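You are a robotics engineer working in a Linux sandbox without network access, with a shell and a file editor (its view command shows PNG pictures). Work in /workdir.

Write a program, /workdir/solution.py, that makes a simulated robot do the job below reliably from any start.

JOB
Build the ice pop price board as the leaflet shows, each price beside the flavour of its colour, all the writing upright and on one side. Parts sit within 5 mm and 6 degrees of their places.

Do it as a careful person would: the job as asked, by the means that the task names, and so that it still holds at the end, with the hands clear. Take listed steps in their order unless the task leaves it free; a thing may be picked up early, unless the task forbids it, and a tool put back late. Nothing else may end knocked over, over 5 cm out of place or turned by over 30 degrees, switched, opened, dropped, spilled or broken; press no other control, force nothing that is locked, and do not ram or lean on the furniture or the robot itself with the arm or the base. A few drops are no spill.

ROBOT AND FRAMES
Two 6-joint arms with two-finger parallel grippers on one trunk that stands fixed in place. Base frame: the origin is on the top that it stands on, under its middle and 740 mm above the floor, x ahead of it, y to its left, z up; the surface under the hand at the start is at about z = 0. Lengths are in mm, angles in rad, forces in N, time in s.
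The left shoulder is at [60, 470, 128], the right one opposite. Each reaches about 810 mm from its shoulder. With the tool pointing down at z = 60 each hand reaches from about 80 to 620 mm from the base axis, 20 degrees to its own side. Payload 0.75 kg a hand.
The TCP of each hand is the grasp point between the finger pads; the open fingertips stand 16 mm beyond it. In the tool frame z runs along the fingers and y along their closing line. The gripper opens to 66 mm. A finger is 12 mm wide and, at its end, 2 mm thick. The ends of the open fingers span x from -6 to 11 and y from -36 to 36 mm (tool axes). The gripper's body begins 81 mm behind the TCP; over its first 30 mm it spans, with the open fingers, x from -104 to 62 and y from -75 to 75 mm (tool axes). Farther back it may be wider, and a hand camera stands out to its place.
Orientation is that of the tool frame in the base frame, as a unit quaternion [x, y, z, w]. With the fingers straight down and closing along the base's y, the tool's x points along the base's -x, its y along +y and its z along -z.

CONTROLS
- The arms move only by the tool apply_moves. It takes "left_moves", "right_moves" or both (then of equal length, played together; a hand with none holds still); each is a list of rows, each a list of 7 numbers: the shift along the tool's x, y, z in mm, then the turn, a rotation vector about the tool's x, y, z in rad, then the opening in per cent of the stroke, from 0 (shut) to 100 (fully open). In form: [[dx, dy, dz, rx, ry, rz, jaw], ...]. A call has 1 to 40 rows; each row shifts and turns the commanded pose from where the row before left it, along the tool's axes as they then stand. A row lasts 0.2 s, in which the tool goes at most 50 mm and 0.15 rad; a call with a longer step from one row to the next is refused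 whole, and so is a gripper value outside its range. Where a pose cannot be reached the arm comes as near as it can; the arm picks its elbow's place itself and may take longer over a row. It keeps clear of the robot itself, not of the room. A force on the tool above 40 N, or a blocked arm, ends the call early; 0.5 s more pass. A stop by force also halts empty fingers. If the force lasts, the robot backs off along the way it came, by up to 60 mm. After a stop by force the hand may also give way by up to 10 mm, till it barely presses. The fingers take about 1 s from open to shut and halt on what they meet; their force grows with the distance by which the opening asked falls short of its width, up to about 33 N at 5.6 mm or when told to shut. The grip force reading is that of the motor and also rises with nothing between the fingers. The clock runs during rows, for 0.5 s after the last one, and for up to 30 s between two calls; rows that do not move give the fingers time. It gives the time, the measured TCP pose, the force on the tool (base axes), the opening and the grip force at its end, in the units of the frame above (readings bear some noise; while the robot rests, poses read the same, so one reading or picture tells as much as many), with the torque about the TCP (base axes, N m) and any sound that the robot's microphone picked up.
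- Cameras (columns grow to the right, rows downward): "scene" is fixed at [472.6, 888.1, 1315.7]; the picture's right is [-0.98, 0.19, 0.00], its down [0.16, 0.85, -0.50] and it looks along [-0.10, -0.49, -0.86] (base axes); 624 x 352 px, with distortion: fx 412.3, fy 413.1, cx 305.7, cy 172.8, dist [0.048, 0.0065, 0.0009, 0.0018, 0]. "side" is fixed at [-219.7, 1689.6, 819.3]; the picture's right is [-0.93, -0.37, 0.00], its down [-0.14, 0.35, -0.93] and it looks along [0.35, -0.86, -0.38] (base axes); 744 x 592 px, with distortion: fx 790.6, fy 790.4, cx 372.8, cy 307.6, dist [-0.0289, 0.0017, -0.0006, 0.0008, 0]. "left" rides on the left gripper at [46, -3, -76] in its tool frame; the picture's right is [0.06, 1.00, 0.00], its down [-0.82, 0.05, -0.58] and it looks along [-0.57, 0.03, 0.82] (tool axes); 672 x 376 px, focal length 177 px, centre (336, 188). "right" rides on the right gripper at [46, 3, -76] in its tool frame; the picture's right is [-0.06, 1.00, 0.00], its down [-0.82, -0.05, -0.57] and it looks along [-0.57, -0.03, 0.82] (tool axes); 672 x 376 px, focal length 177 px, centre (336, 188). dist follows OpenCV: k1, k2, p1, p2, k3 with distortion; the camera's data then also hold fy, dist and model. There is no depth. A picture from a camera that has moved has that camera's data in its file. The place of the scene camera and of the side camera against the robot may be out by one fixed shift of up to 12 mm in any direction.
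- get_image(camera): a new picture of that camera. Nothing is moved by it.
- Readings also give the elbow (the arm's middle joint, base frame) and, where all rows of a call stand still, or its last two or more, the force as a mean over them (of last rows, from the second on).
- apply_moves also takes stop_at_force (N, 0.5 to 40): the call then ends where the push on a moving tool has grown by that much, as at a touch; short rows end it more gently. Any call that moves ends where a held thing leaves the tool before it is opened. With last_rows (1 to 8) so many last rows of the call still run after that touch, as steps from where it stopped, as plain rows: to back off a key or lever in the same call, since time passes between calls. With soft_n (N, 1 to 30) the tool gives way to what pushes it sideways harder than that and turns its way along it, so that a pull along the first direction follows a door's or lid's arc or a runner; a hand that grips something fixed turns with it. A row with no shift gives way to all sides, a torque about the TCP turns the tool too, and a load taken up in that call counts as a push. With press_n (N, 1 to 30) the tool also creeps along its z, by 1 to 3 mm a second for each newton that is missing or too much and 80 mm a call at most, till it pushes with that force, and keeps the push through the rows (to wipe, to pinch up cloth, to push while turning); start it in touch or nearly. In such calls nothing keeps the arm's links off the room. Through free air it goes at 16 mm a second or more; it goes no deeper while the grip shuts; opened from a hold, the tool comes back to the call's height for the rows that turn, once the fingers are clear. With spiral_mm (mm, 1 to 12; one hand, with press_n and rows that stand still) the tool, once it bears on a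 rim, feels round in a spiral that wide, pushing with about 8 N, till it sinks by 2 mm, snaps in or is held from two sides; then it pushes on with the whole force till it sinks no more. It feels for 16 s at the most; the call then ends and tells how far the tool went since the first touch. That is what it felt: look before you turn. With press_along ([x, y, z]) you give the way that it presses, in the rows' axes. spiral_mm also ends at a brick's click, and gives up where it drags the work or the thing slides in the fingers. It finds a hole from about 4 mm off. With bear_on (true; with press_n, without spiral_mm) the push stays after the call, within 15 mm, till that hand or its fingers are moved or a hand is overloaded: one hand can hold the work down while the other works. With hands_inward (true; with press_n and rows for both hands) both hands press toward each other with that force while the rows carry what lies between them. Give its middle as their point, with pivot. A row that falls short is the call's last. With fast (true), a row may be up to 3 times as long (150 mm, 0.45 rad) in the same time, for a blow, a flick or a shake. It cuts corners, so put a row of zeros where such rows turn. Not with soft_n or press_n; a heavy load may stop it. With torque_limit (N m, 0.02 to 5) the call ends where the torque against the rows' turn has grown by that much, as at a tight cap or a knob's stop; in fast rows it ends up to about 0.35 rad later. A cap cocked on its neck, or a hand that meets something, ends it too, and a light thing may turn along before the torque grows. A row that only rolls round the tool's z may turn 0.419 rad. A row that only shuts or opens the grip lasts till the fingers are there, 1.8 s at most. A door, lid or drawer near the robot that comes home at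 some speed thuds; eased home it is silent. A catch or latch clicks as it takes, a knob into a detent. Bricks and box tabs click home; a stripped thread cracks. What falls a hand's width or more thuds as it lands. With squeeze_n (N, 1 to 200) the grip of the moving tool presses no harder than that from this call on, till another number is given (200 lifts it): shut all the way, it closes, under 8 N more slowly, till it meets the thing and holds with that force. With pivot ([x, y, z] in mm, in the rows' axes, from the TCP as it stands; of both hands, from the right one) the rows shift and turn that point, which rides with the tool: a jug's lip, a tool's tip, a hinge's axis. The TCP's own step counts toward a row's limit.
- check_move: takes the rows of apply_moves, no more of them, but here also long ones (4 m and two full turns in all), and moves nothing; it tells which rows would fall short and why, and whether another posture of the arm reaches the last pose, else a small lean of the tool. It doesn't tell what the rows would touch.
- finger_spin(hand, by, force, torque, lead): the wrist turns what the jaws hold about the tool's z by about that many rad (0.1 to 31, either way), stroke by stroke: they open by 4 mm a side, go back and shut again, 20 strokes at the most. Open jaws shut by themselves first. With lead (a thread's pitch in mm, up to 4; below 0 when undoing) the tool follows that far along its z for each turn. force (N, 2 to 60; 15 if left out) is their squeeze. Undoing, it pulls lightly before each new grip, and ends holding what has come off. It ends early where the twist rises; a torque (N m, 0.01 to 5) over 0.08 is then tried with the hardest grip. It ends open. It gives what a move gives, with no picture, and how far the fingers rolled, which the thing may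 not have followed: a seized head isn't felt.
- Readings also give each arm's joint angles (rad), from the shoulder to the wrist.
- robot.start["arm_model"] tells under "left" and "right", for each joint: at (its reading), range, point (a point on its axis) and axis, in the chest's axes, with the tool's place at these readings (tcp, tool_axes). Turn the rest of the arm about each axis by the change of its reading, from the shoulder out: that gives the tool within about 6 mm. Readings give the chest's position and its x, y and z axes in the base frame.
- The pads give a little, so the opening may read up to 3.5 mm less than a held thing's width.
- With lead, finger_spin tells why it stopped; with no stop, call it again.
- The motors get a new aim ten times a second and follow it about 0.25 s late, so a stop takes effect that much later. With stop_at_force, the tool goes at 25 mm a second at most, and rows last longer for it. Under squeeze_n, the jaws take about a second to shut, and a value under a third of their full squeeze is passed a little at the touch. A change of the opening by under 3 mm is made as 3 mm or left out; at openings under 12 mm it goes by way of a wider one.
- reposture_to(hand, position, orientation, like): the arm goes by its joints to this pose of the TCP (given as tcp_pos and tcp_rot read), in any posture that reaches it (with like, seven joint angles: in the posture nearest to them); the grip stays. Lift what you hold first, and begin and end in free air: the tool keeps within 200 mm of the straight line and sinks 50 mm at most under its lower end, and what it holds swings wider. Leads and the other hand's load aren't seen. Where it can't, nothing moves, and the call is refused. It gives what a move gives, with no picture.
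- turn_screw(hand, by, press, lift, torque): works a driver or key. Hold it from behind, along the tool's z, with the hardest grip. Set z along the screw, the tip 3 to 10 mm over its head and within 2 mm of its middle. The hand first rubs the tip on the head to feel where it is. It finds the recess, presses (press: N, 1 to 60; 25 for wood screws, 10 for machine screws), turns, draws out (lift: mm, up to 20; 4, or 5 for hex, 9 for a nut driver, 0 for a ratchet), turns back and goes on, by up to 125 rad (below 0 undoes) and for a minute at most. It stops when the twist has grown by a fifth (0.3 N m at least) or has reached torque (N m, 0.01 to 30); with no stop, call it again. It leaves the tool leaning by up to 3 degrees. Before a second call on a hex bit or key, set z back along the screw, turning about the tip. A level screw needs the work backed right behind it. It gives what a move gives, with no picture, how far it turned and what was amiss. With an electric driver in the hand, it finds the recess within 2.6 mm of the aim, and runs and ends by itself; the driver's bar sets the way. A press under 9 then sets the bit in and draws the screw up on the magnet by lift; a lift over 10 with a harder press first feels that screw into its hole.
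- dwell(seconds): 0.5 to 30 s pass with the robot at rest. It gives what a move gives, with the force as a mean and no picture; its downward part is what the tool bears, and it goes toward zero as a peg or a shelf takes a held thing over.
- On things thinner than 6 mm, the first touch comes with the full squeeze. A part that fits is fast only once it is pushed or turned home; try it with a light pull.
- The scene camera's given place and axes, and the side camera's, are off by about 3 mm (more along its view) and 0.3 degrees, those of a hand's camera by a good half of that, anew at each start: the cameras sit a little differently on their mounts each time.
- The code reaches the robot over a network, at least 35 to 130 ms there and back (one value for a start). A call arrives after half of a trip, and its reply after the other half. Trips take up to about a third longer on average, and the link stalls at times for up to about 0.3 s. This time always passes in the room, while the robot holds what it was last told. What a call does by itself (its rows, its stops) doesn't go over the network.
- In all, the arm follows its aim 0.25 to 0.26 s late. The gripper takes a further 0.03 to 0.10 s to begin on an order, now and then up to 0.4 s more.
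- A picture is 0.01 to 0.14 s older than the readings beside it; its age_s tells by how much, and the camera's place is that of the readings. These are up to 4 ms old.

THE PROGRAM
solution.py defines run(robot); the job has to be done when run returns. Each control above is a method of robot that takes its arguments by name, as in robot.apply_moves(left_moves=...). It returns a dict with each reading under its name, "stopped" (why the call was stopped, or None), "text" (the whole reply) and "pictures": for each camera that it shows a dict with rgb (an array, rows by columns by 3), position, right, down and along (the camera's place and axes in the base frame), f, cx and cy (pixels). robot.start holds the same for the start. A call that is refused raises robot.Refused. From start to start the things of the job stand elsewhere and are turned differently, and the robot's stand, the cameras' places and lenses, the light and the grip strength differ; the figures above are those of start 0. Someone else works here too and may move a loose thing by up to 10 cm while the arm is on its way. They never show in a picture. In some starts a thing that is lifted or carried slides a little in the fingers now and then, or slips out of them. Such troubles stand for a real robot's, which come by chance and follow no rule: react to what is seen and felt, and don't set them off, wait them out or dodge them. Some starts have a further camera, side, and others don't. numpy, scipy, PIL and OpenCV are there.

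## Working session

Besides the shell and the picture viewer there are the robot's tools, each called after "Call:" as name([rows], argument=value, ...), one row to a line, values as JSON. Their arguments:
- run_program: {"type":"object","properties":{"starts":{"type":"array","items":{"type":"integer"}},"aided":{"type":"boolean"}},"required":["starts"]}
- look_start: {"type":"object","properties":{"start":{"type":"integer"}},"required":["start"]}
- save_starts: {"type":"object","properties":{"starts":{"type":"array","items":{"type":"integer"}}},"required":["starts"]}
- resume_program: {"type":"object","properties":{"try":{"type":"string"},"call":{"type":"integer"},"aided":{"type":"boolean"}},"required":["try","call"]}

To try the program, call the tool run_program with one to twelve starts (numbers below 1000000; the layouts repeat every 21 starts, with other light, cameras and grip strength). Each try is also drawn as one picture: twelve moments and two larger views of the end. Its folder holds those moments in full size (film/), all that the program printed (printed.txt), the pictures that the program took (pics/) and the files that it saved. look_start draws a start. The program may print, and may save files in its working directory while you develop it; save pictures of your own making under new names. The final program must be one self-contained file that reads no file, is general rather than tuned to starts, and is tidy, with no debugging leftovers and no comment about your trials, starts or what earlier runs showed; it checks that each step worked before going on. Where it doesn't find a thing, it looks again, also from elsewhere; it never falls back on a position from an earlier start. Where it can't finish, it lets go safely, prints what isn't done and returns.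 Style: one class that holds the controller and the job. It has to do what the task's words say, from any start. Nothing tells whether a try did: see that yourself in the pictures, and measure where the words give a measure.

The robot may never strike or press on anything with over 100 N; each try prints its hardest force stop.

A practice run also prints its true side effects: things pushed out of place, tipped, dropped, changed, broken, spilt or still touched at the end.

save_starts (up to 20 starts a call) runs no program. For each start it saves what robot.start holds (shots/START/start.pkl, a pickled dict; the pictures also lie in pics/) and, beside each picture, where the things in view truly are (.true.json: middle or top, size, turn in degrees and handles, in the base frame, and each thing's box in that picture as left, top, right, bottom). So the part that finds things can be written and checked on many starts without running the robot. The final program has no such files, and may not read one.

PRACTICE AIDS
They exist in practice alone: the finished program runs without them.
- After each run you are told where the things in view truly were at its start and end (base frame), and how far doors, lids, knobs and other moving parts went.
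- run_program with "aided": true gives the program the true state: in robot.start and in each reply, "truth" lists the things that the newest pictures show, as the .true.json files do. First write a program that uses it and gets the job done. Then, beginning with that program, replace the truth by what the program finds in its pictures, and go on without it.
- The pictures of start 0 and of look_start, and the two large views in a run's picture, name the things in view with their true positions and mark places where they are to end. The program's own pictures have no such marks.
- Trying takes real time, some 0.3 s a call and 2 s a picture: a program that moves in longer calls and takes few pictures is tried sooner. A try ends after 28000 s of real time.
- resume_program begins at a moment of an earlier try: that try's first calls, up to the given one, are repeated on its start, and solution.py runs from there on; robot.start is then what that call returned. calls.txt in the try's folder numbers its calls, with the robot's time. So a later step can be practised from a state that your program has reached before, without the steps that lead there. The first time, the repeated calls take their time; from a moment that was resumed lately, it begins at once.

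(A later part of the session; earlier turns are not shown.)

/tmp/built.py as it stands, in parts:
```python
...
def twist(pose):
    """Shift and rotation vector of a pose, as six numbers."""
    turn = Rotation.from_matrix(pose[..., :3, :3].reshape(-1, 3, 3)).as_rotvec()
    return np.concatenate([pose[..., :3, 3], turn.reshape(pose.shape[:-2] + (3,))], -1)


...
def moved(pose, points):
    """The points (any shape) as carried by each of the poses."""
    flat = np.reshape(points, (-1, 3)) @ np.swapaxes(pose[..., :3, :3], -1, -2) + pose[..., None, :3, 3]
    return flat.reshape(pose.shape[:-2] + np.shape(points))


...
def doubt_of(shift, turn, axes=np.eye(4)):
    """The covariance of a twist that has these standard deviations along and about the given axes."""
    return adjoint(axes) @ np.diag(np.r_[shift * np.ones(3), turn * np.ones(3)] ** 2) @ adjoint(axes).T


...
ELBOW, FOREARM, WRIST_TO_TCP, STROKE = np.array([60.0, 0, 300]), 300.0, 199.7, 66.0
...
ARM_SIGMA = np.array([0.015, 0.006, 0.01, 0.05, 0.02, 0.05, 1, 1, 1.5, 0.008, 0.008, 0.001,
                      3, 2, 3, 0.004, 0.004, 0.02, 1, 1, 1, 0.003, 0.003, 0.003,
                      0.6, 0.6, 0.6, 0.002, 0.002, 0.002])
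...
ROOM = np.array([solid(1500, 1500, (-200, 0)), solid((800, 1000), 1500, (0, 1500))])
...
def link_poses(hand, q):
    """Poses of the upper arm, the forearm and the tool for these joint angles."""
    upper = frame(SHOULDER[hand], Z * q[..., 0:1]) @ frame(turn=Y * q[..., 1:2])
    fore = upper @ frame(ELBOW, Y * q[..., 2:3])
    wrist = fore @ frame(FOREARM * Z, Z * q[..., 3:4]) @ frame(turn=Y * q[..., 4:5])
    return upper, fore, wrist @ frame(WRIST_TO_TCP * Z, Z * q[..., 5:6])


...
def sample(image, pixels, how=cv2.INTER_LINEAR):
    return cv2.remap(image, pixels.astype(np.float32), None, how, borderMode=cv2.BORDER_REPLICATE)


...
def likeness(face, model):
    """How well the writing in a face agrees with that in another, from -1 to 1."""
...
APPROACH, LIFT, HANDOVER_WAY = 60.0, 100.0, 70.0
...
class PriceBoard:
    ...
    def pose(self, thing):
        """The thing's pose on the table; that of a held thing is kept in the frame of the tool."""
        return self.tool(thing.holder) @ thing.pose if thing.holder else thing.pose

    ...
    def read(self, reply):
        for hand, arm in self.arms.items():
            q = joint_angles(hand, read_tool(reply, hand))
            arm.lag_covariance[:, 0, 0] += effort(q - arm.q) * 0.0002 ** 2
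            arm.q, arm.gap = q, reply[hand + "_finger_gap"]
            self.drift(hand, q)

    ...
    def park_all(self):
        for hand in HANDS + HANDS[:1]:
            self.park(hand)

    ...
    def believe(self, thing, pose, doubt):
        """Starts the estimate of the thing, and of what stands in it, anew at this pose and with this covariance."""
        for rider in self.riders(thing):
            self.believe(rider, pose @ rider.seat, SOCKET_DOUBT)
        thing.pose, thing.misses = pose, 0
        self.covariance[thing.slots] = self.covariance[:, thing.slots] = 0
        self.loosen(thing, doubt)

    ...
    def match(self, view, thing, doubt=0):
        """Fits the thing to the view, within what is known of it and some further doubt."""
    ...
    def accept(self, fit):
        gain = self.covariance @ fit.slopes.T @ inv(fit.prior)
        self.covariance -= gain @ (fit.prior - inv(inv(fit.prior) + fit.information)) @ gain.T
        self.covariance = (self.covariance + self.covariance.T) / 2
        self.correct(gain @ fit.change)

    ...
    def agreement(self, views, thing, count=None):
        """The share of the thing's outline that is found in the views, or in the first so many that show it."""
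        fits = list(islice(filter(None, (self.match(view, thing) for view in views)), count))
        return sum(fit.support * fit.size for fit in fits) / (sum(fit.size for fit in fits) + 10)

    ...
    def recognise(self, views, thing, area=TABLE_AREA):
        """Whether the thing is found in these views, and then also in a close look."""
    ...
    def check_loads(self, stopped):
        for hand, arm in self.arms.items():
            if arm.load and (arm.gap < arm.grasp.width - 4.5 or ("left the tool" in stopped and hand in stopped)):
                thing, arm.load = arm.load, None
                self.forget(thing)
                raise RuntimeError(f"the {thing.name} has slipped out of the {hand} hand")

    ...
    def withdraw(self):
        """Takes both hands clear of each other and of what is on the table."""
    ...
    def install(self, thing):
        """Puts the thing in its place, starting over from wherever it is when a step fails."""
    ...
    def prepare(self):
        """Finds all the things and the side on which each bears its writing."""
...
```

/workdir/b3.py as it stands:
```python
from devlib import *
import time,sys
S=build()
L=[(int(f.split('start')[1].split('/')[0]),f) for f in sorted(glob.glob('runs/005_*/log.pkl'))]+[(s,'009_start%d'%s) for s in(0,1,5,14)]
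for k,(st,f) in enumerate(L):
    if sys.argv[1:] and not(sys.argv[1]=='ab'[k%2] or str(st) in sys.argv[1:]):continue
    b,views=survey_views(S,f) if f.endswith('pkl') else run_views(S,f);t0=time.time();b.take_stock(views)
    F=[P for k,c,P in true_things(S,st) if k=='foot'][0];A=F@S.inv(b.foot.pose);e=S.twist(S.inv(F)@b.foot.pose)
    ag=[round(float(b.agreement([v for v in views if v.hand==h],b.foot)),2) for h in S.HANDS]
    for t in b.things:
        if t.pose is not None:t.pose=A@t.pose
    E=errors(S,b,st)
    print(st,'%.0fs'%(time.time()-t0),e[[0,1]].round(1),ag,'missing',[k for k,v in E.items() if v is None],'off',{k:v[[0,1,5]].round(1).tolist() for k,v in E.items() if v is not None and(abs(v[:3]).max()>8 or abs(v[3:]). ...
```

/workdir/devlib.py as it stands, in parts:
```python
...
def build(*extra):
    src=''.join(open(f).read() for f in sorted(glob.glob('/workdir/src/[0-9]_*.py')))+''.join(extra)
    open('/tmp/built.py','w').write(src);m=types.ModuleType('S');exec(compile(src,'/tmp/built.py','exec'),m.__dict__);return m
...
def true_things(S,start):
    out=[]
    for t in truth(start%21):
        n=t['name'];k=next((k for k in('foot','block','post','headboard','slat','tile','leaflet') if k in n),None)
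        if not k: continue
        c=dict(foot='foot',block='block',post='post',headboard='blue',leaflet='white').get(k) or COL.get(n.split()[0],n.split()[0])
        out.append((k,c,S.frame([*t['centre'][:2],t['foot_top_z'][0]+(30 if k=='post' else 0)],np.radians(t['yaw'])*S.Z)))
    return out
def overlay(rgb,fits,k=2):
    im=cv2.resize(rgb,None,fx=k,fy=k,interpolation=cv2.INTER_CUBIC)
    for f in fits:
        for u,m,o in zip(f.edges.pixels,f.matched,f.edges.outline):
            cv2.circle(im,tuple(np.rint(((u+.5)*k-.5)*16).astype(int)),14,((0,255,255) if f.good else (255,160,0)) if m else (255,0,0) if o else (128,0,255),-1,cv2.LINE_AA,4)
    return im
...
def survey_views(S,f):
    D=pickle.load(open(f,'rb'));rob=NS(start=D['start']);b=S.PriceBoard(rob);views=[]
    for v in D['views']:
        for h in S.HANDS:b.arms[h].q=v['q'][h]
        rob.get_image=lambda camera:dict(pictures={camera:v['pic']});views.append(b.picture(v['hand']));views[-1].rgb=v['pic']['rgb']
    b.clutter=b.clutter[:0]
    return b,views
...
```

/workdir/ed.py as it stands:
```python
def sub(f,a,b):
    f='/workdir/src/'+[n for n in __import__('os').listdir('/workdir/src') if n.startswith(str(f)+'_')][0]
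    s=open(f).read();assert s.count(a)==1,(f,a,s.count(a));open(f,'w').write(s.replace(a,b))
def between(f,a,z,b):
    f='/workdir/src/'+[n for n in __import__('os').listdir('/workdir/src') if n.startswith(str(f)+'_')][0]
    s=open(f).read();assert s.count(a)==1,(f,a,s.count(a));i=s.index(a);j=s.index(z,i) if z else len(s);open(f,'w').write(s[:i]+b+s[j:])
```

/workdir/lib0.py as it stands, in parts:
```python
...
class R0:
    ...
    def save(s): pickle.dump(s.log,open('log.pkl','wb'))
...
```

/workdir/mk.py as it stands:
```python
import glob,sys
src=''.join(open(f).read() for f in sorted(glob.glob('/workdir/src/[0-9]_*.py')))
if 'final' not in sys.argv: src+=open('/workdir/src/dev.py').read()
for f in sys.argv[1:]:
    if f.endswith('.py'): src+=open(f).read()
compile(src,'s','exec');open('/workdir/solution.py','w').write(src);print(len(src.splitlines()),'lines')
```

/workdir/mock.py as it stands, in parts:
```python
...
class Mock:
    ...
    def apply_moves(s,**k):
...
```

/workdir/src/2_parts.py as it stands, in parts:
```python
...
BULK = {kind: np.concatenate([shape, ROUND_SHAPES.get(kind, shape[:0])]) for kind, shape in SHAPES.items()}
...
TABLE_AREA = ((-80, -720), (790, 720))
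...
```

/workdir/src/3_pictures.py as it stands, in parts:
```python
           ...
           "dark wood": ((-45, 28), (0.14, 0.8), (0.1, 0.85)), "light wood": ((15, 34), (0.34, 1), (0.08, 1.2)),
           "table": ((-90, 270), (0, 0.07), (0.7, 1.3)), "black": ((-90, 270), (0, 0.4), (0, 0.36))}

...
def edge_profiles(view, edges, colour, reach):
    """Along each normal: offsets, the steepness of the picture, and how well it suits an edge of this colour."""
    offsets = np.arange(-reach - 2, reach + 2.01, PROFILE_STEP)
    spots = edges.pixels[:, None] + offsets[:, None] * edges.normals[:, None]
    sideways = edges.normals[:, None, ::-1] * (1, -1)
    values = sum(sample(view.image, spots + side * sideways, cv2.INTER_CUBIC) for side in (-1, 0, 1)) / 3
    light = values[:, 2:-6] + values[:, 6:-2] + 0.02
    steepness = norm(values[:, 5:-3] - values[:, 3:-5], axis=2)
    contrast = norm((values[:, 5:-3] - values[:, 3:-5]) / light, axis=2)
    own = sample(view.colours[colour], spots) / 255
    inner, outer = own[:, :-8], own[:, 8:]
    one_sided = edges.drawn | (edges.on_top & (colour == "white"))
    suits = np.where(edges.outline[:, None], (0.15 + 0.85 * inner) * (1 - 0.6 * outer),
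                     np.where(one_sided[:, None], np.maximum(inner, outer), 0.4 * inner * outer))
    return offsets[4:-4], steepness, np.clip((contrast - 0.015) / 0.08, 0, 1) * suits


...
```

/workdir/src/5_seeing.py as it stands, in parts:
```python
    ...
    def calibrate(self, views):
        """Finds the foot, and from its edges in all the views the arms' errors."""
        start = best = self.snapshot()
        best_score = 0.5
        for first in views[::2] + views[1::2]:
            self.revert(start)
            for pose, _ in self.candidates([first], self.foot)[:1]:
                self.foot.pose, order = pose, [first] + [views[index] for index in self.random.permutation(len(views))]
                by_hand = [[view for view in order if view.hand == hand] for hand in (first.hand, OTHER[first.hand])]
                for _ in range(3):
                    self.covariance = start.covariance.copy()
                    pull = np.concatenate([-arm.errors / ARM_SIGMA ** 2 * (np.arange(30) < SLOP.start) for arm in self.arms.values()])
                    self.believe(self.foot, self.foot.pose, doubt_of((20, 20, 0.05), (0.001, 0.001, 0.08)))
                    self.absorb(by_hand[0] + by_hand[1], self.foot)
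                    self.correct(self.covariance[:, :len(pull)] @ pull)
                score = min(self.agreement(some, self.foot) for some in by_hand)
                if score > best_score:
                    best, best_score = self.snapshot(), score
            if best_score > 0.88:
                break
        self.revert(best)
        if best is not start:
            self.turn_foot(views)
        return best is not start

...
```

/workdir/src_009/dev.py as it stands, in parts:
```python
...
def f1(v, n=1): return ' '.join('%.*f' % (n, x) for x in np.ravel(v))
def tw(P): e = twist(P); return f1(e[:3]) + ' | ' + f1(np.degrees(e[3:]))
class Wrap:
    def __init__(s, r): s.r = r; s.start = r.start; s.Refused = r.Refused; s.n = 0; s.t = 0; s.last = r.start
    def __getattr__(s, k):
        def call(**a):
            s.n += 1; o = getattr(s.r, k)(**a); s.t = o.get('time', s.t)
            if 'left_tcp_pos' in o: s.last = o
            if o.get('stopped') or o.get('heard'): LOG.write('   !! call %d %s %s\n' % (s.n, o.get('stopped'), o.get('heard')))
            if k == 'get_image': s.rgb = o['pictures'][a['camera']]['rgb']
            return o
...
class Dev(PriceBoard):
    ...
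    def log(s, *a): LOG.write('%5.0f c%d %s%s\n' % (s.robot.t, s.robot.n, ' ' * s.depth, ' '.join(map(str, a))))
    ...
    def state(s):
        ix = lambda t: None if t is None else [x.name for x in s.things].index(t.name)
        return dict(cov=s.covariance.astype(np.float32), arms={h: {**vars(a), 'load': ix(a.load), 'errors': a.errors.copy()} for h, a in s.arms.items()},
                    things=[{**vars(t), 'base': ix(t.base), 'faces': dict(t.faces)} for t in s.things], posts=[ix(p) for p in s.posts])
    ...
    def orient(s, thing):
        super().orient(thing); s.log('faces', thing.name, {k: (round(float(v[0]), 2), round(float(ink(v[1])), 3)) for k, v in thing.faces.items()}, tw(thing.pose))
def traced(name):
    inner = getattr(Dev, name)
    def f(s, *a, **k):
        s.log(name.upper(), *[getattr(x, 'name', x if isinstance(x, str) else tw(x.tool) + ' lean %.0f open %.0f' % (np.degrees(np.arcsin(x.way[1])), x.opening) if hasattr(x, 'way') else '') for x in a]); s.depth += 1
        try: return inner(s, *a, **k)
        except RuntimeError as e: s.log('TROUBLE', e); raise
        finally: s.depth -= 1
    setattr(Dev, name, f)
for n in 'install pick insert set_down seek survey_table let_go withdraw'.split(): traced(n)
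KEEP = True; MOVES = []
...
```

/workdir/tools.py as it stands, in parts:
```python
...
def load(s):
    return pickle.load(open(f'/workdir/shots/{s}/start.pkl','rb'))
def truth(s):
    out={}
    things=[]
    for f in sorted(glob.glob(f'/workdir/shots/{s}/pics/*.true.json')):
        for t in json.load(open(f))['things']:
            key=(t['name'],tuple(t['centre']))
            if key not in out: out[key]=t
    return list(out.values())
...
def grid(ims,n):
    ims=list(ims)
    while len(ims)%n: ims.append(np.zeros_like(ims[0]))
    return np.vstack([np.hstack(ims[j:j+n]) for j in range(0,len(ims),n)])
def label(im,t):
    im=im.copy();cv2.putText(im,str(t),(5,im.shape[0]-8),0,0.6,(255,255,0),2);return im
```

View /workdir/v/g.png

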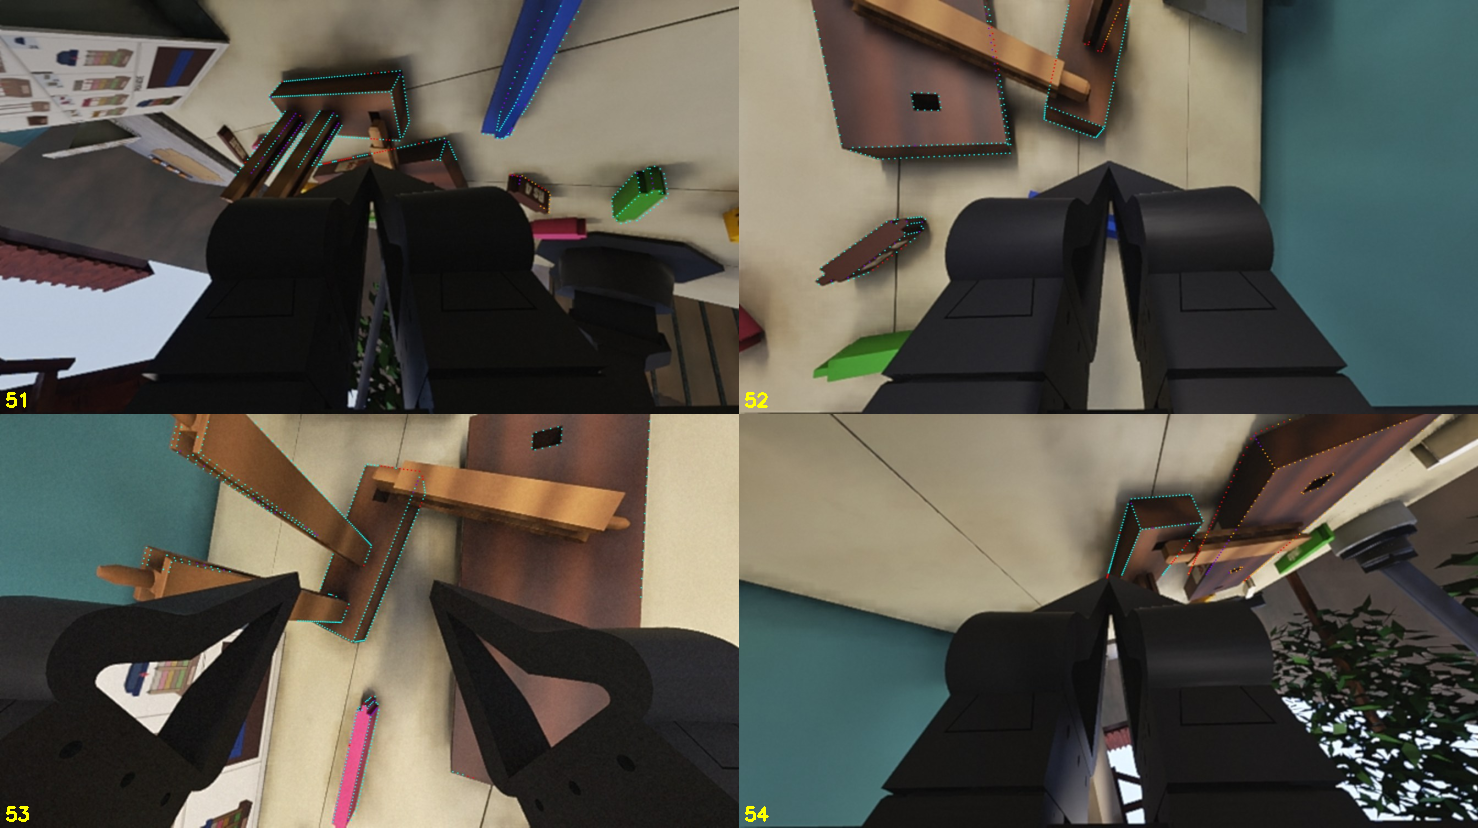

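```bash
cd /workdir && cat > c5.py <<'E'
from devlib import *
import sys
S=build()
for t in truth(0):
    if any(k in t['name'] for k in('foot','block','head')):print({k:t[k] for k in t if k in('name','centre','yaw','size')})
for st in (0,1,5,14):
    s=pickle.load(open(f'shots/{st}/start.pkl','rb'));print(st,s['arm_model']['left']['point'][1],s['arm_model']['right']['point'][1],s['chest position'])
b,views=survey_views(S,'runs/005_start0/log.pkl');T=true_things(S,0)
for hand in S.HANDS:
    b,views=survey_views(S,'runs/005_start0/log.pkl');V=[v for v in views if v.hand==hand];S.HANDS0=S.HANDS
    order=[b.foot,b.block,b.headboard]+b.slats+b.tiles
    for t in order:
        c=[P for k,c,P in T if k==t.kind and (k not in('slat','tile') or c==t.colour)]
        if c:b.believe(t,c[0],S.doubt_of((1,1,.05),(.001,.001,.01)))
    for it in range(2):
        for v in V:
            for t in order:
                f=t.pose is not None and b.match(v,t)
                if f and f.good:b.accept(f)
    print(hand,(b.arms[hand].errors/S.ARM_SIGMA)[:24].round(1),{t.name:round(float(b.agreement(V,t)),2) for t in order if t.pose is not None})
    if hand=='right':ims=[label(cv2.resize(overlay(v.rgb,[f for t in b.things if t.pose is not None for f in [b.match(v,t)] if f]),None,fx=.55,fy=.55,interpolation=cv2.INTER_AREA)[:300],str(i)) for i,v in enumerate(V) if i in(0,2,4,5)]
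save('g',grid(ims,2))
E
export OMP_NUM_THREADS=1 OPENBLAS_NUM_THREADS=1; python c5.py
```

```text
{'name': 'price board foot', 'centre': [321.0, 64.0, 20.0], 'size': [340.0, 120.0, 40.0], 'yaw': -90.0}
{'name': 'headboard', 'centre': [328.0, -143.0, 39.0], 'size': [300.0, 30.0, 78.0], 'yaw': 180.0}
{'name': 'post block', 'centre': [496.0, 53.0, 19.0], 'size': [200.0, 70.0, 37.0], 'yaw': -82.0}
0 [60.0, 470.0, 0.0] [60.0, -470.0, 0.0] [-0.1, 0.1, 127.8]
1 [60.0, 470.0, 0.0] [60.0, -470.0, 0.0] [-0.0, -0.1, 127.9]
5 [60.0, 470.0, 0.0] [60.0, -470.0, 0.0] [0.1, 0.0, 128.2]
14 [60.0, 470.0, 0.0] [60.0, -470.0, 0.0] [-0.1, 0.1, 127.9]
left [-0.4 -0.3 -0.7  0.2 -0.9  1.  -3.9  0.3  1.4 -0.1  0.9 -0.   0.4 -0.4 -0.3 -0.3  0.2  0.4 -0.2 -0.  -0.2  0.1  0.1  0.2] {'foot': 0.94, 'post block': 0.95, 'headboard': 0.94, 'green slat': 0.92, 'brown slat': 0.84, 'yellow slat': 0.86, 'pink slat': 0.96, 'white slat': 0.95, 'green tile': 0.8, 'brown tile': 0.71, 'yellow tile': 0.86, 'pink tile': 0.78, 'white tile': 0.84}
right [-0.7 -0.7 -0.7  0.6  1.7 -0.2  1.5 -2.   1.   0.4  1.3 -0.1  1.3 -0.1 -0.4 -0.1  0.2  0.1 -0.1 -0.3 -0.4  0.3  0.   0.1] {'foot': 0.76, 'post block': 0.94, 'headboard': 0.97, 'green slat': 0.91, 'brown slat': 0.81, 'yellow slat': 0.75, 'pink slat': 0.89, 'white slat': 0.89, 'green tile': 0.89, 'brown tile': 0.85, 'yellow tile': 0.93, 'pink tile': 0.61, 'white tile': 0.91}
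```

View /workdir/v/g.png

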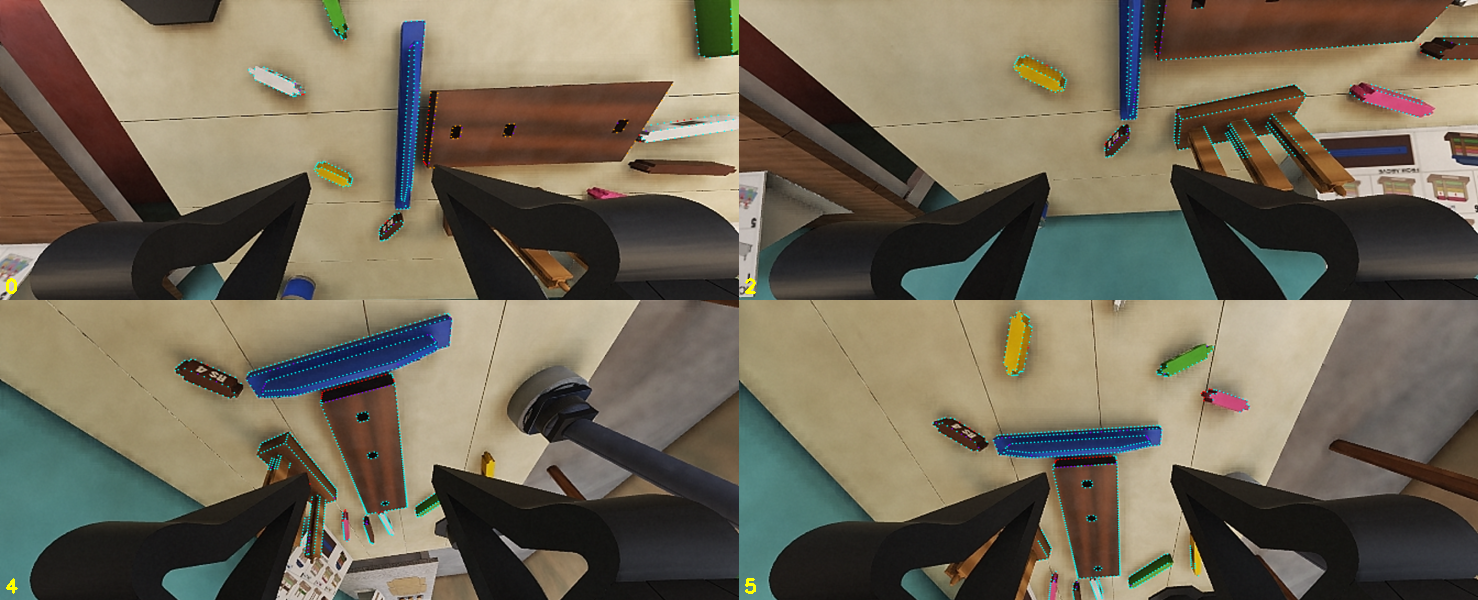

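```bash
cd /workdir && python - <<'E'
from ed import *
sub(3,'''"black": ((-90, 270), (0, 0.4), (0, 0.36))}''','''"black": ((-90, 270), (0, 0.4), (0, 0.36)),
           "deep shade": ((-90, 270), (0, 1), (0, 0.16))}''')
sub(3,'''    own = sample(view.colours[colour], spots) / 255
''','''    own = view.colours[colour] | view.colours["deep shade"] if colour in ("dark wood", "brown") else view.colours[colour]
    own = sample(own, spots) / 255
''')
sub(5,'''                score = min(self.agreement(some, self.foot) for some in by_hand)
''','''                score = min(self.agreement(some, self.foot) for some in by_hand) - sum(
                    norm(arm.errors / ARM_SIGMA) ** 2 for arm in self.arms.values()) / 1000
''')
sub(5,'if best_score > 0.88:','if best_score > 0.86:')
E
export OMP_NUM_THREADS=1 OPENBLAS_NUM_THREADS=1; sed -i 's/e\[\[0,1\]\].round(1),ag,/e[[0,1]].round(1),ag,[int(S.norm(a.errors\/S.ARM_SIGMA)**2) for a in b.arms.values()],/' b3.py; (python b3.py a > /tmp/a.txt 2>&1 & python b3.py b > /tmp/b.txt 2>&1; wait); cat /tmp/a.txt /tmp/b.txt
```

```text
0 45s [1.5 3.4] [0.94, 0.95] [11, 14] missing [] off {'white tile': [8.2, 2.1, 3.0]}
11 29s [ 1.2 -2.6] [0.92, 0.92] [20, 18] missing ['brown tile'] off {}
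16 27s [1.5 5.3] [0.95, 0.95] [10, 12] missing [] off {}
2 26s [1.  0.9] [0.95, 0.88] [22, 16] missing [] off {}
5 26s [3.7 4. ] [0.94, 0.91] [17, 10] missing [] off {}
7 26s [-5.5 -2.2] [0.93, 0.96] [8, 6] missing ['pink tile'] off {}
0 48s [1.2 3.3] [0.95, 0.96] [11, 17] missing [] off {}
5 28s [3.5 3.8] [0.93, 0.93] [16, 12] missing [] off {'post 1': [0.7, 1.3, -4.9]}
10 28s [ 0.2 -1.9] [0.89, 0.93] [5, 11] missing [] off {}
12 32s [-0.1  4.8] [0.9, 0.97] [7, 5] missing [] off {}
19 27s [-1.2  1.3] [0.93, 0.91] [23, 17] missing [] off {}
3 27s [-0.1  3.1] [0.94, 0.97] [14, 7] missing [] off {}
6 26s [4.  3.6] [0.92, 0.95] [9, 5] missing [] off {}
9 27s [ 1.7 -3.7] [0.95, 0.91] [9, 22] missing [] off {}
1 27s [-3.4  2.5] [0.94, 0.96] [12, 19] missing [] off {}
14 29s [-0.1 -3.2] [0.9, 0.96] [13, 9] missing [] off {}
```

```bash
cd /workdir && python - <<'E'
s=open('src/dev.py').read()
s=s.replace("np.degrees(np.arcsin(x.way[1]))","x.lean").replace("hasattr(x, 'way')","isinstance(x, np.record)")
s=s.replace("'install pick insert set_down seek survey_table let_go withdraw'","'install pick insert set_down seek survey_table let_go withdraw hand_over present recognise locate'")
s=s.replace("            if k == 'get_image':","            if 'truth' in o: s.truth = o['truth']\n            if k == 'get_image':")
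s=s.replace("s.last = r.start","s.last = r.start; s.truth = None")
s=s.replace("def traced(name):","""    def recognise(s, views, thing, area=TABLE_AREA):
        if KEEP: pickle.dump(dict(state=s.state(), thing=thing.name, area=area, views=[dict(hand=v.hand, q=v.q, gap=v.gap, png=cv2.imencode('.png', v.rgb)[1], focal=v.focal, centre=v.centre) for v in views], truth=s.robot.truth), open('r%03d.pkl' % s.npic, 'wb'))
        ok = super().recognise(views, thing, area)
        if ok:
            c = moved(thing.pose, (BULK[thing.kind].min((0, 1)) + BULK[thing.kind].max((0, 1))) / 2); s.log('FOUND', thing.name, f1(c), 'x', f1(thing.pose[:3, 0], 2), 'z', f1(thing.pose[:3, 2], 2))
            if s.robot.truth: s.log('TRUE', min((t for t in s.robot.truth if 'centre' in t), key=lambda t: norm(t['centre'] - c)))
        return ok
    def plan(s, thing):
        t0 = time.process_time(); p = super().plan(thing); s.log('plan %.1f' % p[0], p[1], p[3] and p[3].func.__name__, 'cpu %.0f' % (time.process_time() - t0)); return p
    def turn_frame(s, thing, turn):
        s.log('turn', thing.name, f1(np.diag(turn)[:3], 0)); super().turn_frame(thing, turn)
def traced(name):""")
s=s.replace("for k, v in thing.faces.items()}, tw(thing.pose))","for k, v in thing.faces.items()}, thing.oriented, thing.writing and -1 in thing.faces and 'like %.2f %.2f ref %.2f' % (likeness(thing.faces[-1][1], thing.writing[1]), likeness(thing.faces[-1][1][::-1, ::-1], thing.writing[1]), thing.writing[0]))")
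s=s.replace("f = getattr(Dev, name)","f = getattr(Dev, name)")
s=s.replace("    def f(s, *a, **k):\n        s.log(name.upper(), *[getattr(x, 'name', x if isinstance(x, str) else tw(x.tool)","    def f(s, *a, **k):\n        s.log(name.upper(), *[getattr(x, 'name', x if isinstance(x, str) else tw(x.tool)")
open('src/dev.py','w').write(s)
E
cat > src/x_drop.py <<'E'

class Drop(Dev):
    stage = None; left = {}
    def rise(s, hand, height, way=Z):
        s.stage = 'lift' if height == LIFT else None
        try: super().rise(hand, height, way)
        finally: s.stage = None
    def travel(s, hand, tool, keep_off=ROOM[:0]):
        s.stage = 'travel'
        try: super().travel(hand, tool, keep_off)
        finally: s.stage = None
    def play(s, hand, aims):
        a = s.arms[hand]; todo = a.load and s.left.get(a.load.name)
        if todo and todo[0] == s.stage and len(aims) > 5:
            todo.pop(0); k = len(aims) if s.stage == 'lift' else int(s.random.uniform(.15, .6) * min(len(aims), 40)) + 2
            poses = link_poses(hand, np.vstack([a.aim, aims[:k]]))[2]
            rows = [r + [0. if i < k - 2 else 100.] for i, r in enumerate(twist(inv(poses[:-1]) @ poses[1:]).tolist())]
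            s.read(s.robot.apply_moves(**{hand + '_moves': rows})); a.aim = aims[k - 1]; a.opening = STROKE
            s.log('FORCED DROP', a.load.name, f1(s.pose(a.load)[:3, 3], 0)); s.check_loads('left the tool ' + hand)
        super().play(hand, aims)
    def build(s):
        s.left = {'post 1': ['lift'], 'post 2': ['travel'], 'post 3': ['lift'], 'green slat': ['travel'], 'green tile': ['travel'], 'brown slat': ['travel'], 'brown tile': ['travel'], 'headboard': ['travel']}
        s.pieces = s.pieces[:4]; s.prepare()
        for t in s.posts + s.pieces + [s.headboard]:
            try: s.install(t)
            except RuntimeError as e:
                print(e); s.withdraw()
                if t.kind == 'post' or t.holder: break
        s.park_all()
Dev = Drop
E
grep -n "isinstance(x, np.record)" src/dev.py | cut -c1-250; python mk.py src/x_drop.py
```

```text
71:        s.log(name.upper(), *[getattr(x, 'name', x if isinstance(x, str) else tw(x.tool) + ' lean %.0f open %.0f' % (x.lean, x.opening) if isinstance(x, np.record) else '') for x in a]); s.depth += 1
1885 lines
```

Call:
run_program(starts=[2,13], aided=true)

```text
start 2: the program ran to its end; ended at 1639 s after 864 calls; force stops 0; side effects: pb slat4 is still touched; picture: runs/012_start2/film.png
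truly, at the start (base frame, mm): price board foot middle [328.0, 35.0, 20.0], turned -82.0 degrees; grooved post middle [551.0, 51.0, 110.0], turned -119.0 degrees; grooved post middle [517.0, -10.0, 110.0], turned -119.0 degrees; grooved post middle [484.0, -71.0, 110.0], turned -119.0 degrees; coconut slat middle [340.0, 442.0, 16.0], turned -87.0 degrees; white price tile middle [424.0, -238.0, 16.0], turned -118.0 degrees; strawberry slat middle [526.0, 290.0, 16.0], turned -97.0 degrees; pink price tile middle [158.0, -113.0, 16.0], turned 122.0 degrees; mango slat middle [87.0, 165.0, 16.0], turned 87.0 degrees; yellow price tile middle [524.0, -264.0, 16.0], turned -28.0 degrees; chocolate slat middle [447.0, 333.0, 16.0], turned -82.0 degrees; brown price tile middle [57.0, -241.0, 16.0], turned 97.0 degrees; lime slat middle [217.0, 306.0, 16.0], turned -116.0 degrees; green price tile middle [305.0, -215.0, 16.0], turned -162.0 degrees; headboard middle [338.0, -422.0, 39.0], turned -11.0 degrees; post block middle [517.0, -10.0, 19.0], turned -119.0 degrees
truly, at the end (base frame, mm): price board foot middle [328.0, 35.0, 20.0], turned -82.0 degrees; grooved post middle [309.0, 164.0, 113.0], turned 98.0 degrees; grooved post middle [347.0, -95.0, 113.0], turned 98.0 degrees; grooved post middle [335.0, -10.0, 113.0], turned -81.0 degrees; coconut slat middle [340.0, 442.0, 16.0], turned -87.0 degrees; white price tile middle [426.0, -239.0, 16.0], turned -120.0 degrees; strawberry slat middle [522.0, 291.0, 16.0], turned -100.0 degrees; pink price tile middle [158.0, -113.0, 16.0], turned 122.0 degrees; mango slat middle [87.0, 165.0, 16.0], turned 87.0 degrees; yellow price tile middle [524.0, -264.0, 16.0], turned -28.0 degrees; chocolate slat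 middle [447.0, 333.0, 16.0], turned -82.0 degrees; brown price tile middle [57.0, -241.0, 16.0], turned 97.0 degrees; lime slat middle [241.0, -385.0, 306.0], turned 30.0 degrees; green price tile middle [305.0, -215.0, 16.0], turned -162.0 degrees; headboard middle [338.0, -422.0, 39.0], turned -11.0 degrees
the post 3 has slipped out of the left hand
the post 1 has slipped out of the right hand
the post 1 is nowhere to be seen
the post 2 has slipped out of the right hand
the green slat has slipped out of the left hand
no grasp takes the green slat to its place
no grasp takes the green slat to its place
no grasp takes the green slat to its place
no grasp takes the green slat to its place
no grasp takes the green slat to its place
no grasp takes the green slat to its place
no grasp takes the green slat to its place
the green slat can't be put in its place

start 13: the program ran to its end; ended at 2110 s after 967 calls; force stops 0; side effects: pb slat4 was dropped, not set down; pb head was dropped, not set down; pb slat3 was dropped, not set down; picture: runs/012_start13/film.png
truly, at the start (base frame, mm): price board foot middle [303.0, -30.0, 20.0], turned -90.0 degrees; grooved post middle [454.0, 44.0, 110.0], turned -96.0 degrees; grooved post middle [447.0, -26.0, 110.0], turned -96.0 degrees; grooved post middle [440.0, -95.0, 110.0], turned -96.0 degrees; coconut slat middle [268.0, 338.0, 16.0], turned -75.0 degrees; white price tile middle [612.0, -273.0, 16.0], turned -116.0 degrees; strawberry slat middle [326.0, 181.0, 16.0], turned -177.0 degrees; pink price tile middle [551.0, -383.0, 16.0], turned -67.0 degrees; mango slat middle [338.0, 341.0, 16.0], turned -98.0 degrees; yellow price tile middle [113.0, -108.0, 16.0], turned -32.0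 degrees; chocolate slat middle [413.0, 387.0, 16.0], turned -102.0 degrees; brown price tile middle [308.0, -484.0, 16.0], turned 172.0 degrees; lime slat middle [110.0, 134.0, 16.0], turned -112.0 degrees; green price tile middle [258.0, -368.0, 16.0], turned -12.0 degrees; headboard middle [401.0, -300.0, 39.0], turned 91.0 degrees; post block middle [447.0, -26.0, 19.0], turned -96.0 degrees
truly, at the end (base frame, mm): price board foot middle [303.0, -30.0, 20.0], turned -90.0 degrees; grooved post middle [303.0, 101.0, 113.0], turned -90.0 degrees; grooved post middle [303.0, -161.0, 113.0], turned 90.0 degrees; grooved post middle [303.0, -75.0, 113.0], turned -90.0 degrees; coconut slat middle [268.0, 338.0, 16.0], turned -75.0 degrees; white price tile middle [612.0, -273.0, 16.0], turned -116.0 degrees; strawberry slat middle [326.0, 181.0, 16.0], turned -177.0 degrees; pink price tile middle [551.0, -383.0, 16.0], turned -67.0 degrees; mango slat middle [338.0, 341.0, 16.0], turned -98.0 degrees; yellow price tile middle [113.0, -108.0, 16.0], turned -32.0 degrees; chocolate slat middle [304.0, 13.0, 88.0], turned -90.0 degrees; brown price tile middle [303.0, -117.0, 88.0], turned -91.0 degrees; lime slat middle [304.0, 13.0, 56.0], turned -90.0 degrees; green price tile middle [302.0, -119.0, 56.0], turned -90.0 degrees; headboard middle [303.0, -29.0, 241.0], turned -90.0 degrees; price board leaflet middle [593.0, 365.0, 133.0], turned -96.0 degrees
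the post 3 has slipped out of the left hand
the post 3 is nowhere to be seen
the left hand doesn't get to the post 3
the fingers didn't close on the post 3 as they should
the post 3 is nowhere to be seen
the post 1 has slipped out of the right hand
the post 2 has slipped out of the right hand
the green slat has slipped out of the left hand
the green tile has slipped out of the right hand
the brown slat has slipped out of the left hand
the brown tile has slipped out of the right hand
the headboard has slipped out of the right hand
```

```bash
cd /workdir && cat > lg.sh <<'E'
#!/bin/bash
# lg.sh run [from to] : condensed log
grep -v -E ' (mv|pic|grip|faces|LET_GO|WITHDRAW|LOCATE|RECOGNISE|INSERT) ' runs/$1/log.txt | grep -v -E '(WITHDRAW|SURVEY_TABLE)$' | awk -v a=${2:-0} -v b=${3:-99999} '{t=($1=="!!")?t:$1+0} t>=a&&t<=b' | sed -E "s/'(foot_top_z|box|handles|size)': \[[^]]*\],? ?//g; s/; the commanded pose is now the measured one//; s/ +/ /g" | cut -c1-${W:-190}
E
chmod +x lg.sh; ./lg.sh 012_start13
```

```text
 142 c68 turn brown tile -1 -1 1
 154 c72 INSTALL post 3
 154 c72 SEAT post 3 57.1 151.3 -2.5 | -0.1 0.1 174.0
 154 c72 plan 1.5 left None cpu 0
 154 c72 PICK left post 3 0.0 8.0 138.0 | 110.4 110.4 -29.6 lean 0 open 42
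 170 c80 FORCED DROP post 3 453 49 139
 170 c80 TROUBLE the post 3 has slipped out of the left hand
 170 c80 SEEK post 3
 427 c166 TROUBLE the post 3 is nowhere to be seen
 427 c166 TROUBLE the post 3 is nowhere to be seen
 427 c166 SEEK post 3
 639 c245 FOUND post 3 455.5 16.8 129.6 x -0.09 -0.95 -0.29 z 0.01 -0.29 0.96
 639 c245 TRUE {'name': 'grooved post', 'centre': [454.0, 16.0, 129.0], 'yaw': -96.0, 'tilt': 17, }
 639 c245 SEAT post 3 63.5 151.7 19.4 | -1.1 16.7 -5.4
 639 c245 plan 5.8 left None cpu 1
 639 c245 PICK left post 3 0.0 0.0 100.0 | 0.0 120.0 -0.0 lean 0 open 40
 648 c252 TROUBLE the left hand doesn't get to the post 3
 652 c255 SEAT post 3 65.3 149.7 19.3 | -1.0 16.7 -6.2
 652 c255 plan 4.5 right None cpu 1
 652 c255 PICK right post 3 8.0 0.0 138.0 | -0.0 -150.0 -0.0 lean 0 open 40
 673 c266 TROUBLE the fingers didn't close on the post 3 as they should
 684 c273 SEEK post 3
 924 c359 TROUBLE the post 3 is nowhere to be seen
 924 c359 TROUBLE the post 3 is nowhere to be seen
 947 c363 SEEK post block
 965 c373 FOUND post block 458.0 -43.4 18.5 x 0.18 0.98 0.00 z 0.00 -0.00 1.00
 965 c373 TRUE {'name': 'post block', 'centre': [457.0, -43.0, 19.0], 'yaw': -101.0, 'tilt': 0, }
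 965 c373 SEEK post 3
 1014 c391 FOUND post 3 472.8 25.8 110.1 x 0.18 0.98 0.00 z -0.00 -0.00 1.00
 1014 c391 TRUE {'name': 'grooved post', 'centre': [471.0, 27.0, 110.0], 'yaw': -99.0, 'tilt': 0, }
 1014 c391 SEAT post 3 75.2 169.4 -3.3 | 0.0 0.1 169.6
 1014 c391 plan 2.5 left None cpu 0
 1014 c391 PICK left post 3 0.0 8.0 100.0 | 110.4 -110.4 29.6 lean 0 open 42
 1032 c399 turn post 3 -1 -1 1
 1056 c417 SEAT post 3 0.1 0.1 0.8 | -0.0 -0.0 0.3
 1056 c417 INSTALL post 1
 1056 c417 SEAT post 1 36.2 145.1 -2.4 | -0.0 0.4 170.1
 1056 c417 plan 0.3 right None cpu 1
 1056 c417 PICK right post 1 0.0 0.0 138.0 | 178.5 -0.0 23.5 lean 0 open 40
 1071 c426 FORCED DROP post 1 449 -111 138
 1071 c426 TROUBLE the post 1 has slipped out of the right hand
 1071 c426 SEEK post 1
 1091 c437 FOUND post 1 449.3 -111.3 110.3 x 0.15 0.99 -0.00 z -0.00 0.00 1.00
 1091 c437 TRUE {'name': 'grooved post', 'centre': [449.0, -112.0, 110.0], 'yaw': -99.0, 'tilt': 0, }
 1091 c437 SEAT post 1 36.0 146.1 -3.1 | -0.1 0.1 171.3
 1091 c437 plan 0.3 right None cpu 1
 1091 c437 PICK right post 1 0.0 0.0 138.0 | 0.0 165.0 -0.0 lean 0 open 40
 1106 c447 turn post 1 -1 -1 1
 1132 c466 SEAT post 1 -0.1 0.4 0.7 | -0.4 0.1 -0.1
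 1132 c466 INSTALL post 2
 1132 c466 SEAT post 2 -118.8 156.6 -3.1 | 0.2 0.1 170.9
 1132 c466 plan 1.3 right None cpu 1
 1132 c466 PICK right post 2 0.0 0.0 138.0 | 0.0 150.0 -0.0 lean 0 open 40
 1145 c476 turn post 2 -1 -1 1
 !! call 477 None thud
 1147 c477 FORCED DROP post 2 319 -149 111
 1147 c477 TROUBLE the post 2 has slipped out of the right hand
 1147 c477 SEEK post 2
 1285 c547 FOUND post 2 513.3 -92.7 40.8 x -0.36 0.91 0.19 z 0.86 0.40 -0.30
 1285 c547 TRUE {'name': 'grooved post', 'centre': [512.0, -92.0, 41.0], 'yaw': -69.0, 'tilt': 108, }
 1285 c547 SEAT post 2 -39.6 146.7 22.4 | 14.6 -129.6 -90.5
 1285 c547 plan 34.6 right f cpu 2
 1285 c547 PICK right post 2 0.0 8.0 25.0 | 58.1 58.1 -75.7 lean 0 open 42
 1302 c554 HAND_OVER post 2 -8.0 0.0 138.0 | 166.3 -0.0 68.9 lean 0 open 40 
 1320 c569 plan 3.1 left None cpu 0
 1356 c591 SEAT post 2 0.3 0.5 1.0 | -0.4 0.0 -0.7
 1356 c591 INSTALL green slat
 1356 c591 SEAT green slat -121.5 -194.2 -39.9 | -0.2 0.0 -21.6
 1356 c591 plan 1.9 left None cpu 4
 1356 c591 PICK left green slat -15.0 0.0 29.0 | 179.3 0.0 15.7 lean 0 open 34
 !! call 600 None thud
 1375 c600 FORCED DROP green slat 260 35 229
 1375 c600 TROUBLE the green slat has slipped out of the left hand
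 1380 c604 SEEK green slat
 1407 c614 FOUND green slat 185.7 47.1 9.5 x 0.04 1.00 0.00 z -1.00 0.04 -0.00
 1407 c614 TRUE {'name': 'lime slat', 'centre': [186.0, 47.0, 9.0], 'yaw': -93.0, 'tilt': 90, }
 1407 c614 SEAT green slat -34.2 -101.5 -30.5 | -2.8 -125.9 126.1
 1407 c614 turn green slat -1 -1 1
 1407 c614 plan 15.0 left f cpu 5
 1407 c614 PICK left green slat -50.0 10.5 16.0 | -0.0 127.3 -127.3 lean 0 open 48
 1429 c622 HAND_OVER green slat 15.0 0.0 22.0 | -0.0 -160.0 -0.0 lean 0 open 34 
 1454 c639 plan 0.0 right None cpu 0
 1454 c639 PRESENT green slat
 1464 c642 plan 0.0 right None cpu 0
 !! call 659 None thud
 1496 c662 SEAT green slat -0.4 0.4 -0.1 | 0.4 0.1 0.6
 1496 c662 INSTALL green tile
 1496 c662 SEAT green tile 251.4 -43.0 -39.9 | -0.1 -0.0 78.8
 1496 c662 plan 1.8 right None cpu 2
 1496 c662 PICK right green tile 0.0 0.0 22.0 | 180.0 0.0 0.0 lean 0 open 34
 !! call 670 None thud, thud
 1518 c670 FORCED DROP green tile 290 -291 177
 1518 c670 TROUBLE the green tile has slipped out of the right hand
 1518 c670 SEEK green tile
 1540 c680 FOUND green tile 295.6 -296.4 8.7 x 0.25 -0.97 -0.00 z 0.97 0.25 0.00
 1540 c680 TRUE {'name': 'green price tile', 'centre': [295.0, -295.0, 9.0], 'yaw': 105.0, 'tilt': 90, }
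 1540 c680 SEAT green tile 182.0 -23.0 -31.3 | -89.5 -11.6 11.6
 1540 c680 turn green tile -1 -1 1
 1540 c680 turn green tile -1 1 -1
 1540 c680 plan 29.9 right f cpu 1
 1540 c680 PICK right green tile 19.0 10.5 16.0 | -29.6 -110.4 110.4 lean 0 open 48
 1558 c688 HAND_OVER green tile -19.0 0.0 22.0 | 0.0 170.0 0.0 lean 0 open 34 
 1590 c704 plan 8.5 left f cpu 1
 1590 c704 SET_DOWN green tile 
 1621 c717 turn green tile -1 1 -1
 1621 c717 plan 17.0 left f cpu 3
 1621 c717 PICK left green tile 19.0 -0.0 3.0 | -0.0 0.0 -0.0 lean 0 open 34
 1643 c726 HAND_OVER green tile -11.0 0.0 29.0 | -0.0 -160.0 -0.0 lean 0 open 34 
 1662 c741 plan 1.8 right None cpu 0
 1697 c760 SEAT green tile 1.1 0.2 -0.5 | 0.4 0.1 -0.1
 1697 c760 INSTALL brown slat
 1697 c760 SEAT brown slat -375.5 108.4 -72.7 | -0.0 -0.1 -11.3
 1697 c760 plan 1.9 left None cpu 3
 1697 c760 PICK left brown slat -15.0 0.0 29.0 | 179.3 0.0 15.7 lean 0 open 34
 !! call 768 None thud
 1716 c768 FORCED DROP brown slat 381 94 243
 1716 c768 TROUBLE the brown slat has slipped out of the left hand
 1716 c768 SEEK brown slat
 1735 c779 FOUND brown slat 477.2 137.6 15.7 x -0.36 0.93 -0.00 z -0.00 -0.00 1.00
 1735 c779 TRUE {'name': 'chocolate slat', 'centre': [477.0, 137.0, 16.0], 'yaw': -69.0, 'tilt': 180, }
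 1735 c779 SEAT brown slat -124.8 174.3 -72.9 | 0.0 -0.0 -158.9
 1749 c787 plan 4.0 left None cpu 2
 1749 c787 PICK left brown slat -32.0 0.0 22.0 | 0.0 180.0 0.0 lean 0 open 34
 1768 c794 PRESENT brown slat
 1778 c797 turn brown slat -1 1 -1
 1778 c797 plan 13.7 left f cpu 2
 1778 c797 HAND_OVER brown slat -32.0 0.0 22.0 | -173.9 -0.0 46.6 lean 0 open 34 
 1807 c814 plan 0.0 right None cpu 0
 1844 c835 SEAT brown slat 0.1 0.5 -0.8 | -1.3 0.0 0.2
 1844 c835 INSTALL brown tile
 1844 c835 SEAT brown tile 368.0 7.0 -71.9 | -0.0 -0.1 -97.5
 1844 c835 plan 1.8 right None cpu 2
 1844 c835 PICK right brown tile 0.0 0.0 22.0 | 180.0 0.0 0.0 lean 0 open 34
 !! call 843 None thud
 1859 c843 FORCED DROP brown tile 374 -331 182
 1859 c843 TROUBLE the brown tile has slipped out of the right hand
 1859 c843 SEEK brown tile
 1878 c853 FOUND brown tile 157.6 -296.5 8.5 x 0.36 -0.93 0.00 z 0.93 0.36 0.00
 1878 c853 TRUE {'name': 'brown price tile', 'centre': [157.0, -295.0, 9.0], 'yaw': -69.0, 'tilt': 90, }
 1878 c853 SEAT brown tile 183.8 -160.8 -63.3 | -88.9 -16.6 16.6
 1878 c853 plan 30.3 right f cpu 1
 1878 c853 PICK right brown tile -19.0 -10.5 16.0 | -87.8 23.5 -23.5 lean 0 open 48
 1890 c860 HAND_OVER brown tile 19.0 0.0 22.0 | -179.3 -0.0 15.7 lean 0 open 34 
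 1916 c876 plan 8.0 left f cpu 1
 1916 c876 SET_DOWN brown tile 
 1942 c887 plan 1.8 right None cpu 4
 1942 c887 PICK right brown tile 0.0 0.0 22.0 | 0.0 180.0 0.0 lean 0 open 34
 !! call 911 None thud
 1998 c914 SEAT brown tile -0.1 0.4 -0.0 | -1.2 0.0 0.6
 1998 c914 INSTALL headboard
 1998 c914 SEAT headboard 270.8 99.5 -202.1 | 0.1 0.0 -179.2
 1998 c914 plan 0.7 right None cpu 2
 1998 c914 PICK right headboard 0.0 0.0 50.0 | -176.1 -0.0 37.4 lean 0 open 24
 !! call 923 None thud
 2022 c923 FORCED DROP headboard 356 -117 281
 2022 c923 TROUBLE the headboard has slipped out of the right hand
 2022 c923 SEEK headboard
 2047 c933 FOUND headboard 501.8 -146.8 71.6 x -0.97 0.07 0.23 z 0.23 -0.04 0.97
 2047 c933 TRUE {'name': 'headboard', 'centre': [501.0, -147.0, 72.0], 'yaw': 175.0, 'tilt': 13, }
 2047 c933 SEAT headboard 115.4 189.7 -168.7 | -11.7 -9.3 -94.2
 2056 c939 plan 0.7 right None cpu 1
 2056 c939 PICK right headboard 0.0 0.0 50.0 | -0.0 -156.0 -0.0 lean 0 open 24
 2101 c965 SEAT headboard 0.6 0.4 -0.2 | -0.8 0.1 0.8
 2110 c967 END cpu 428 pics 361
```

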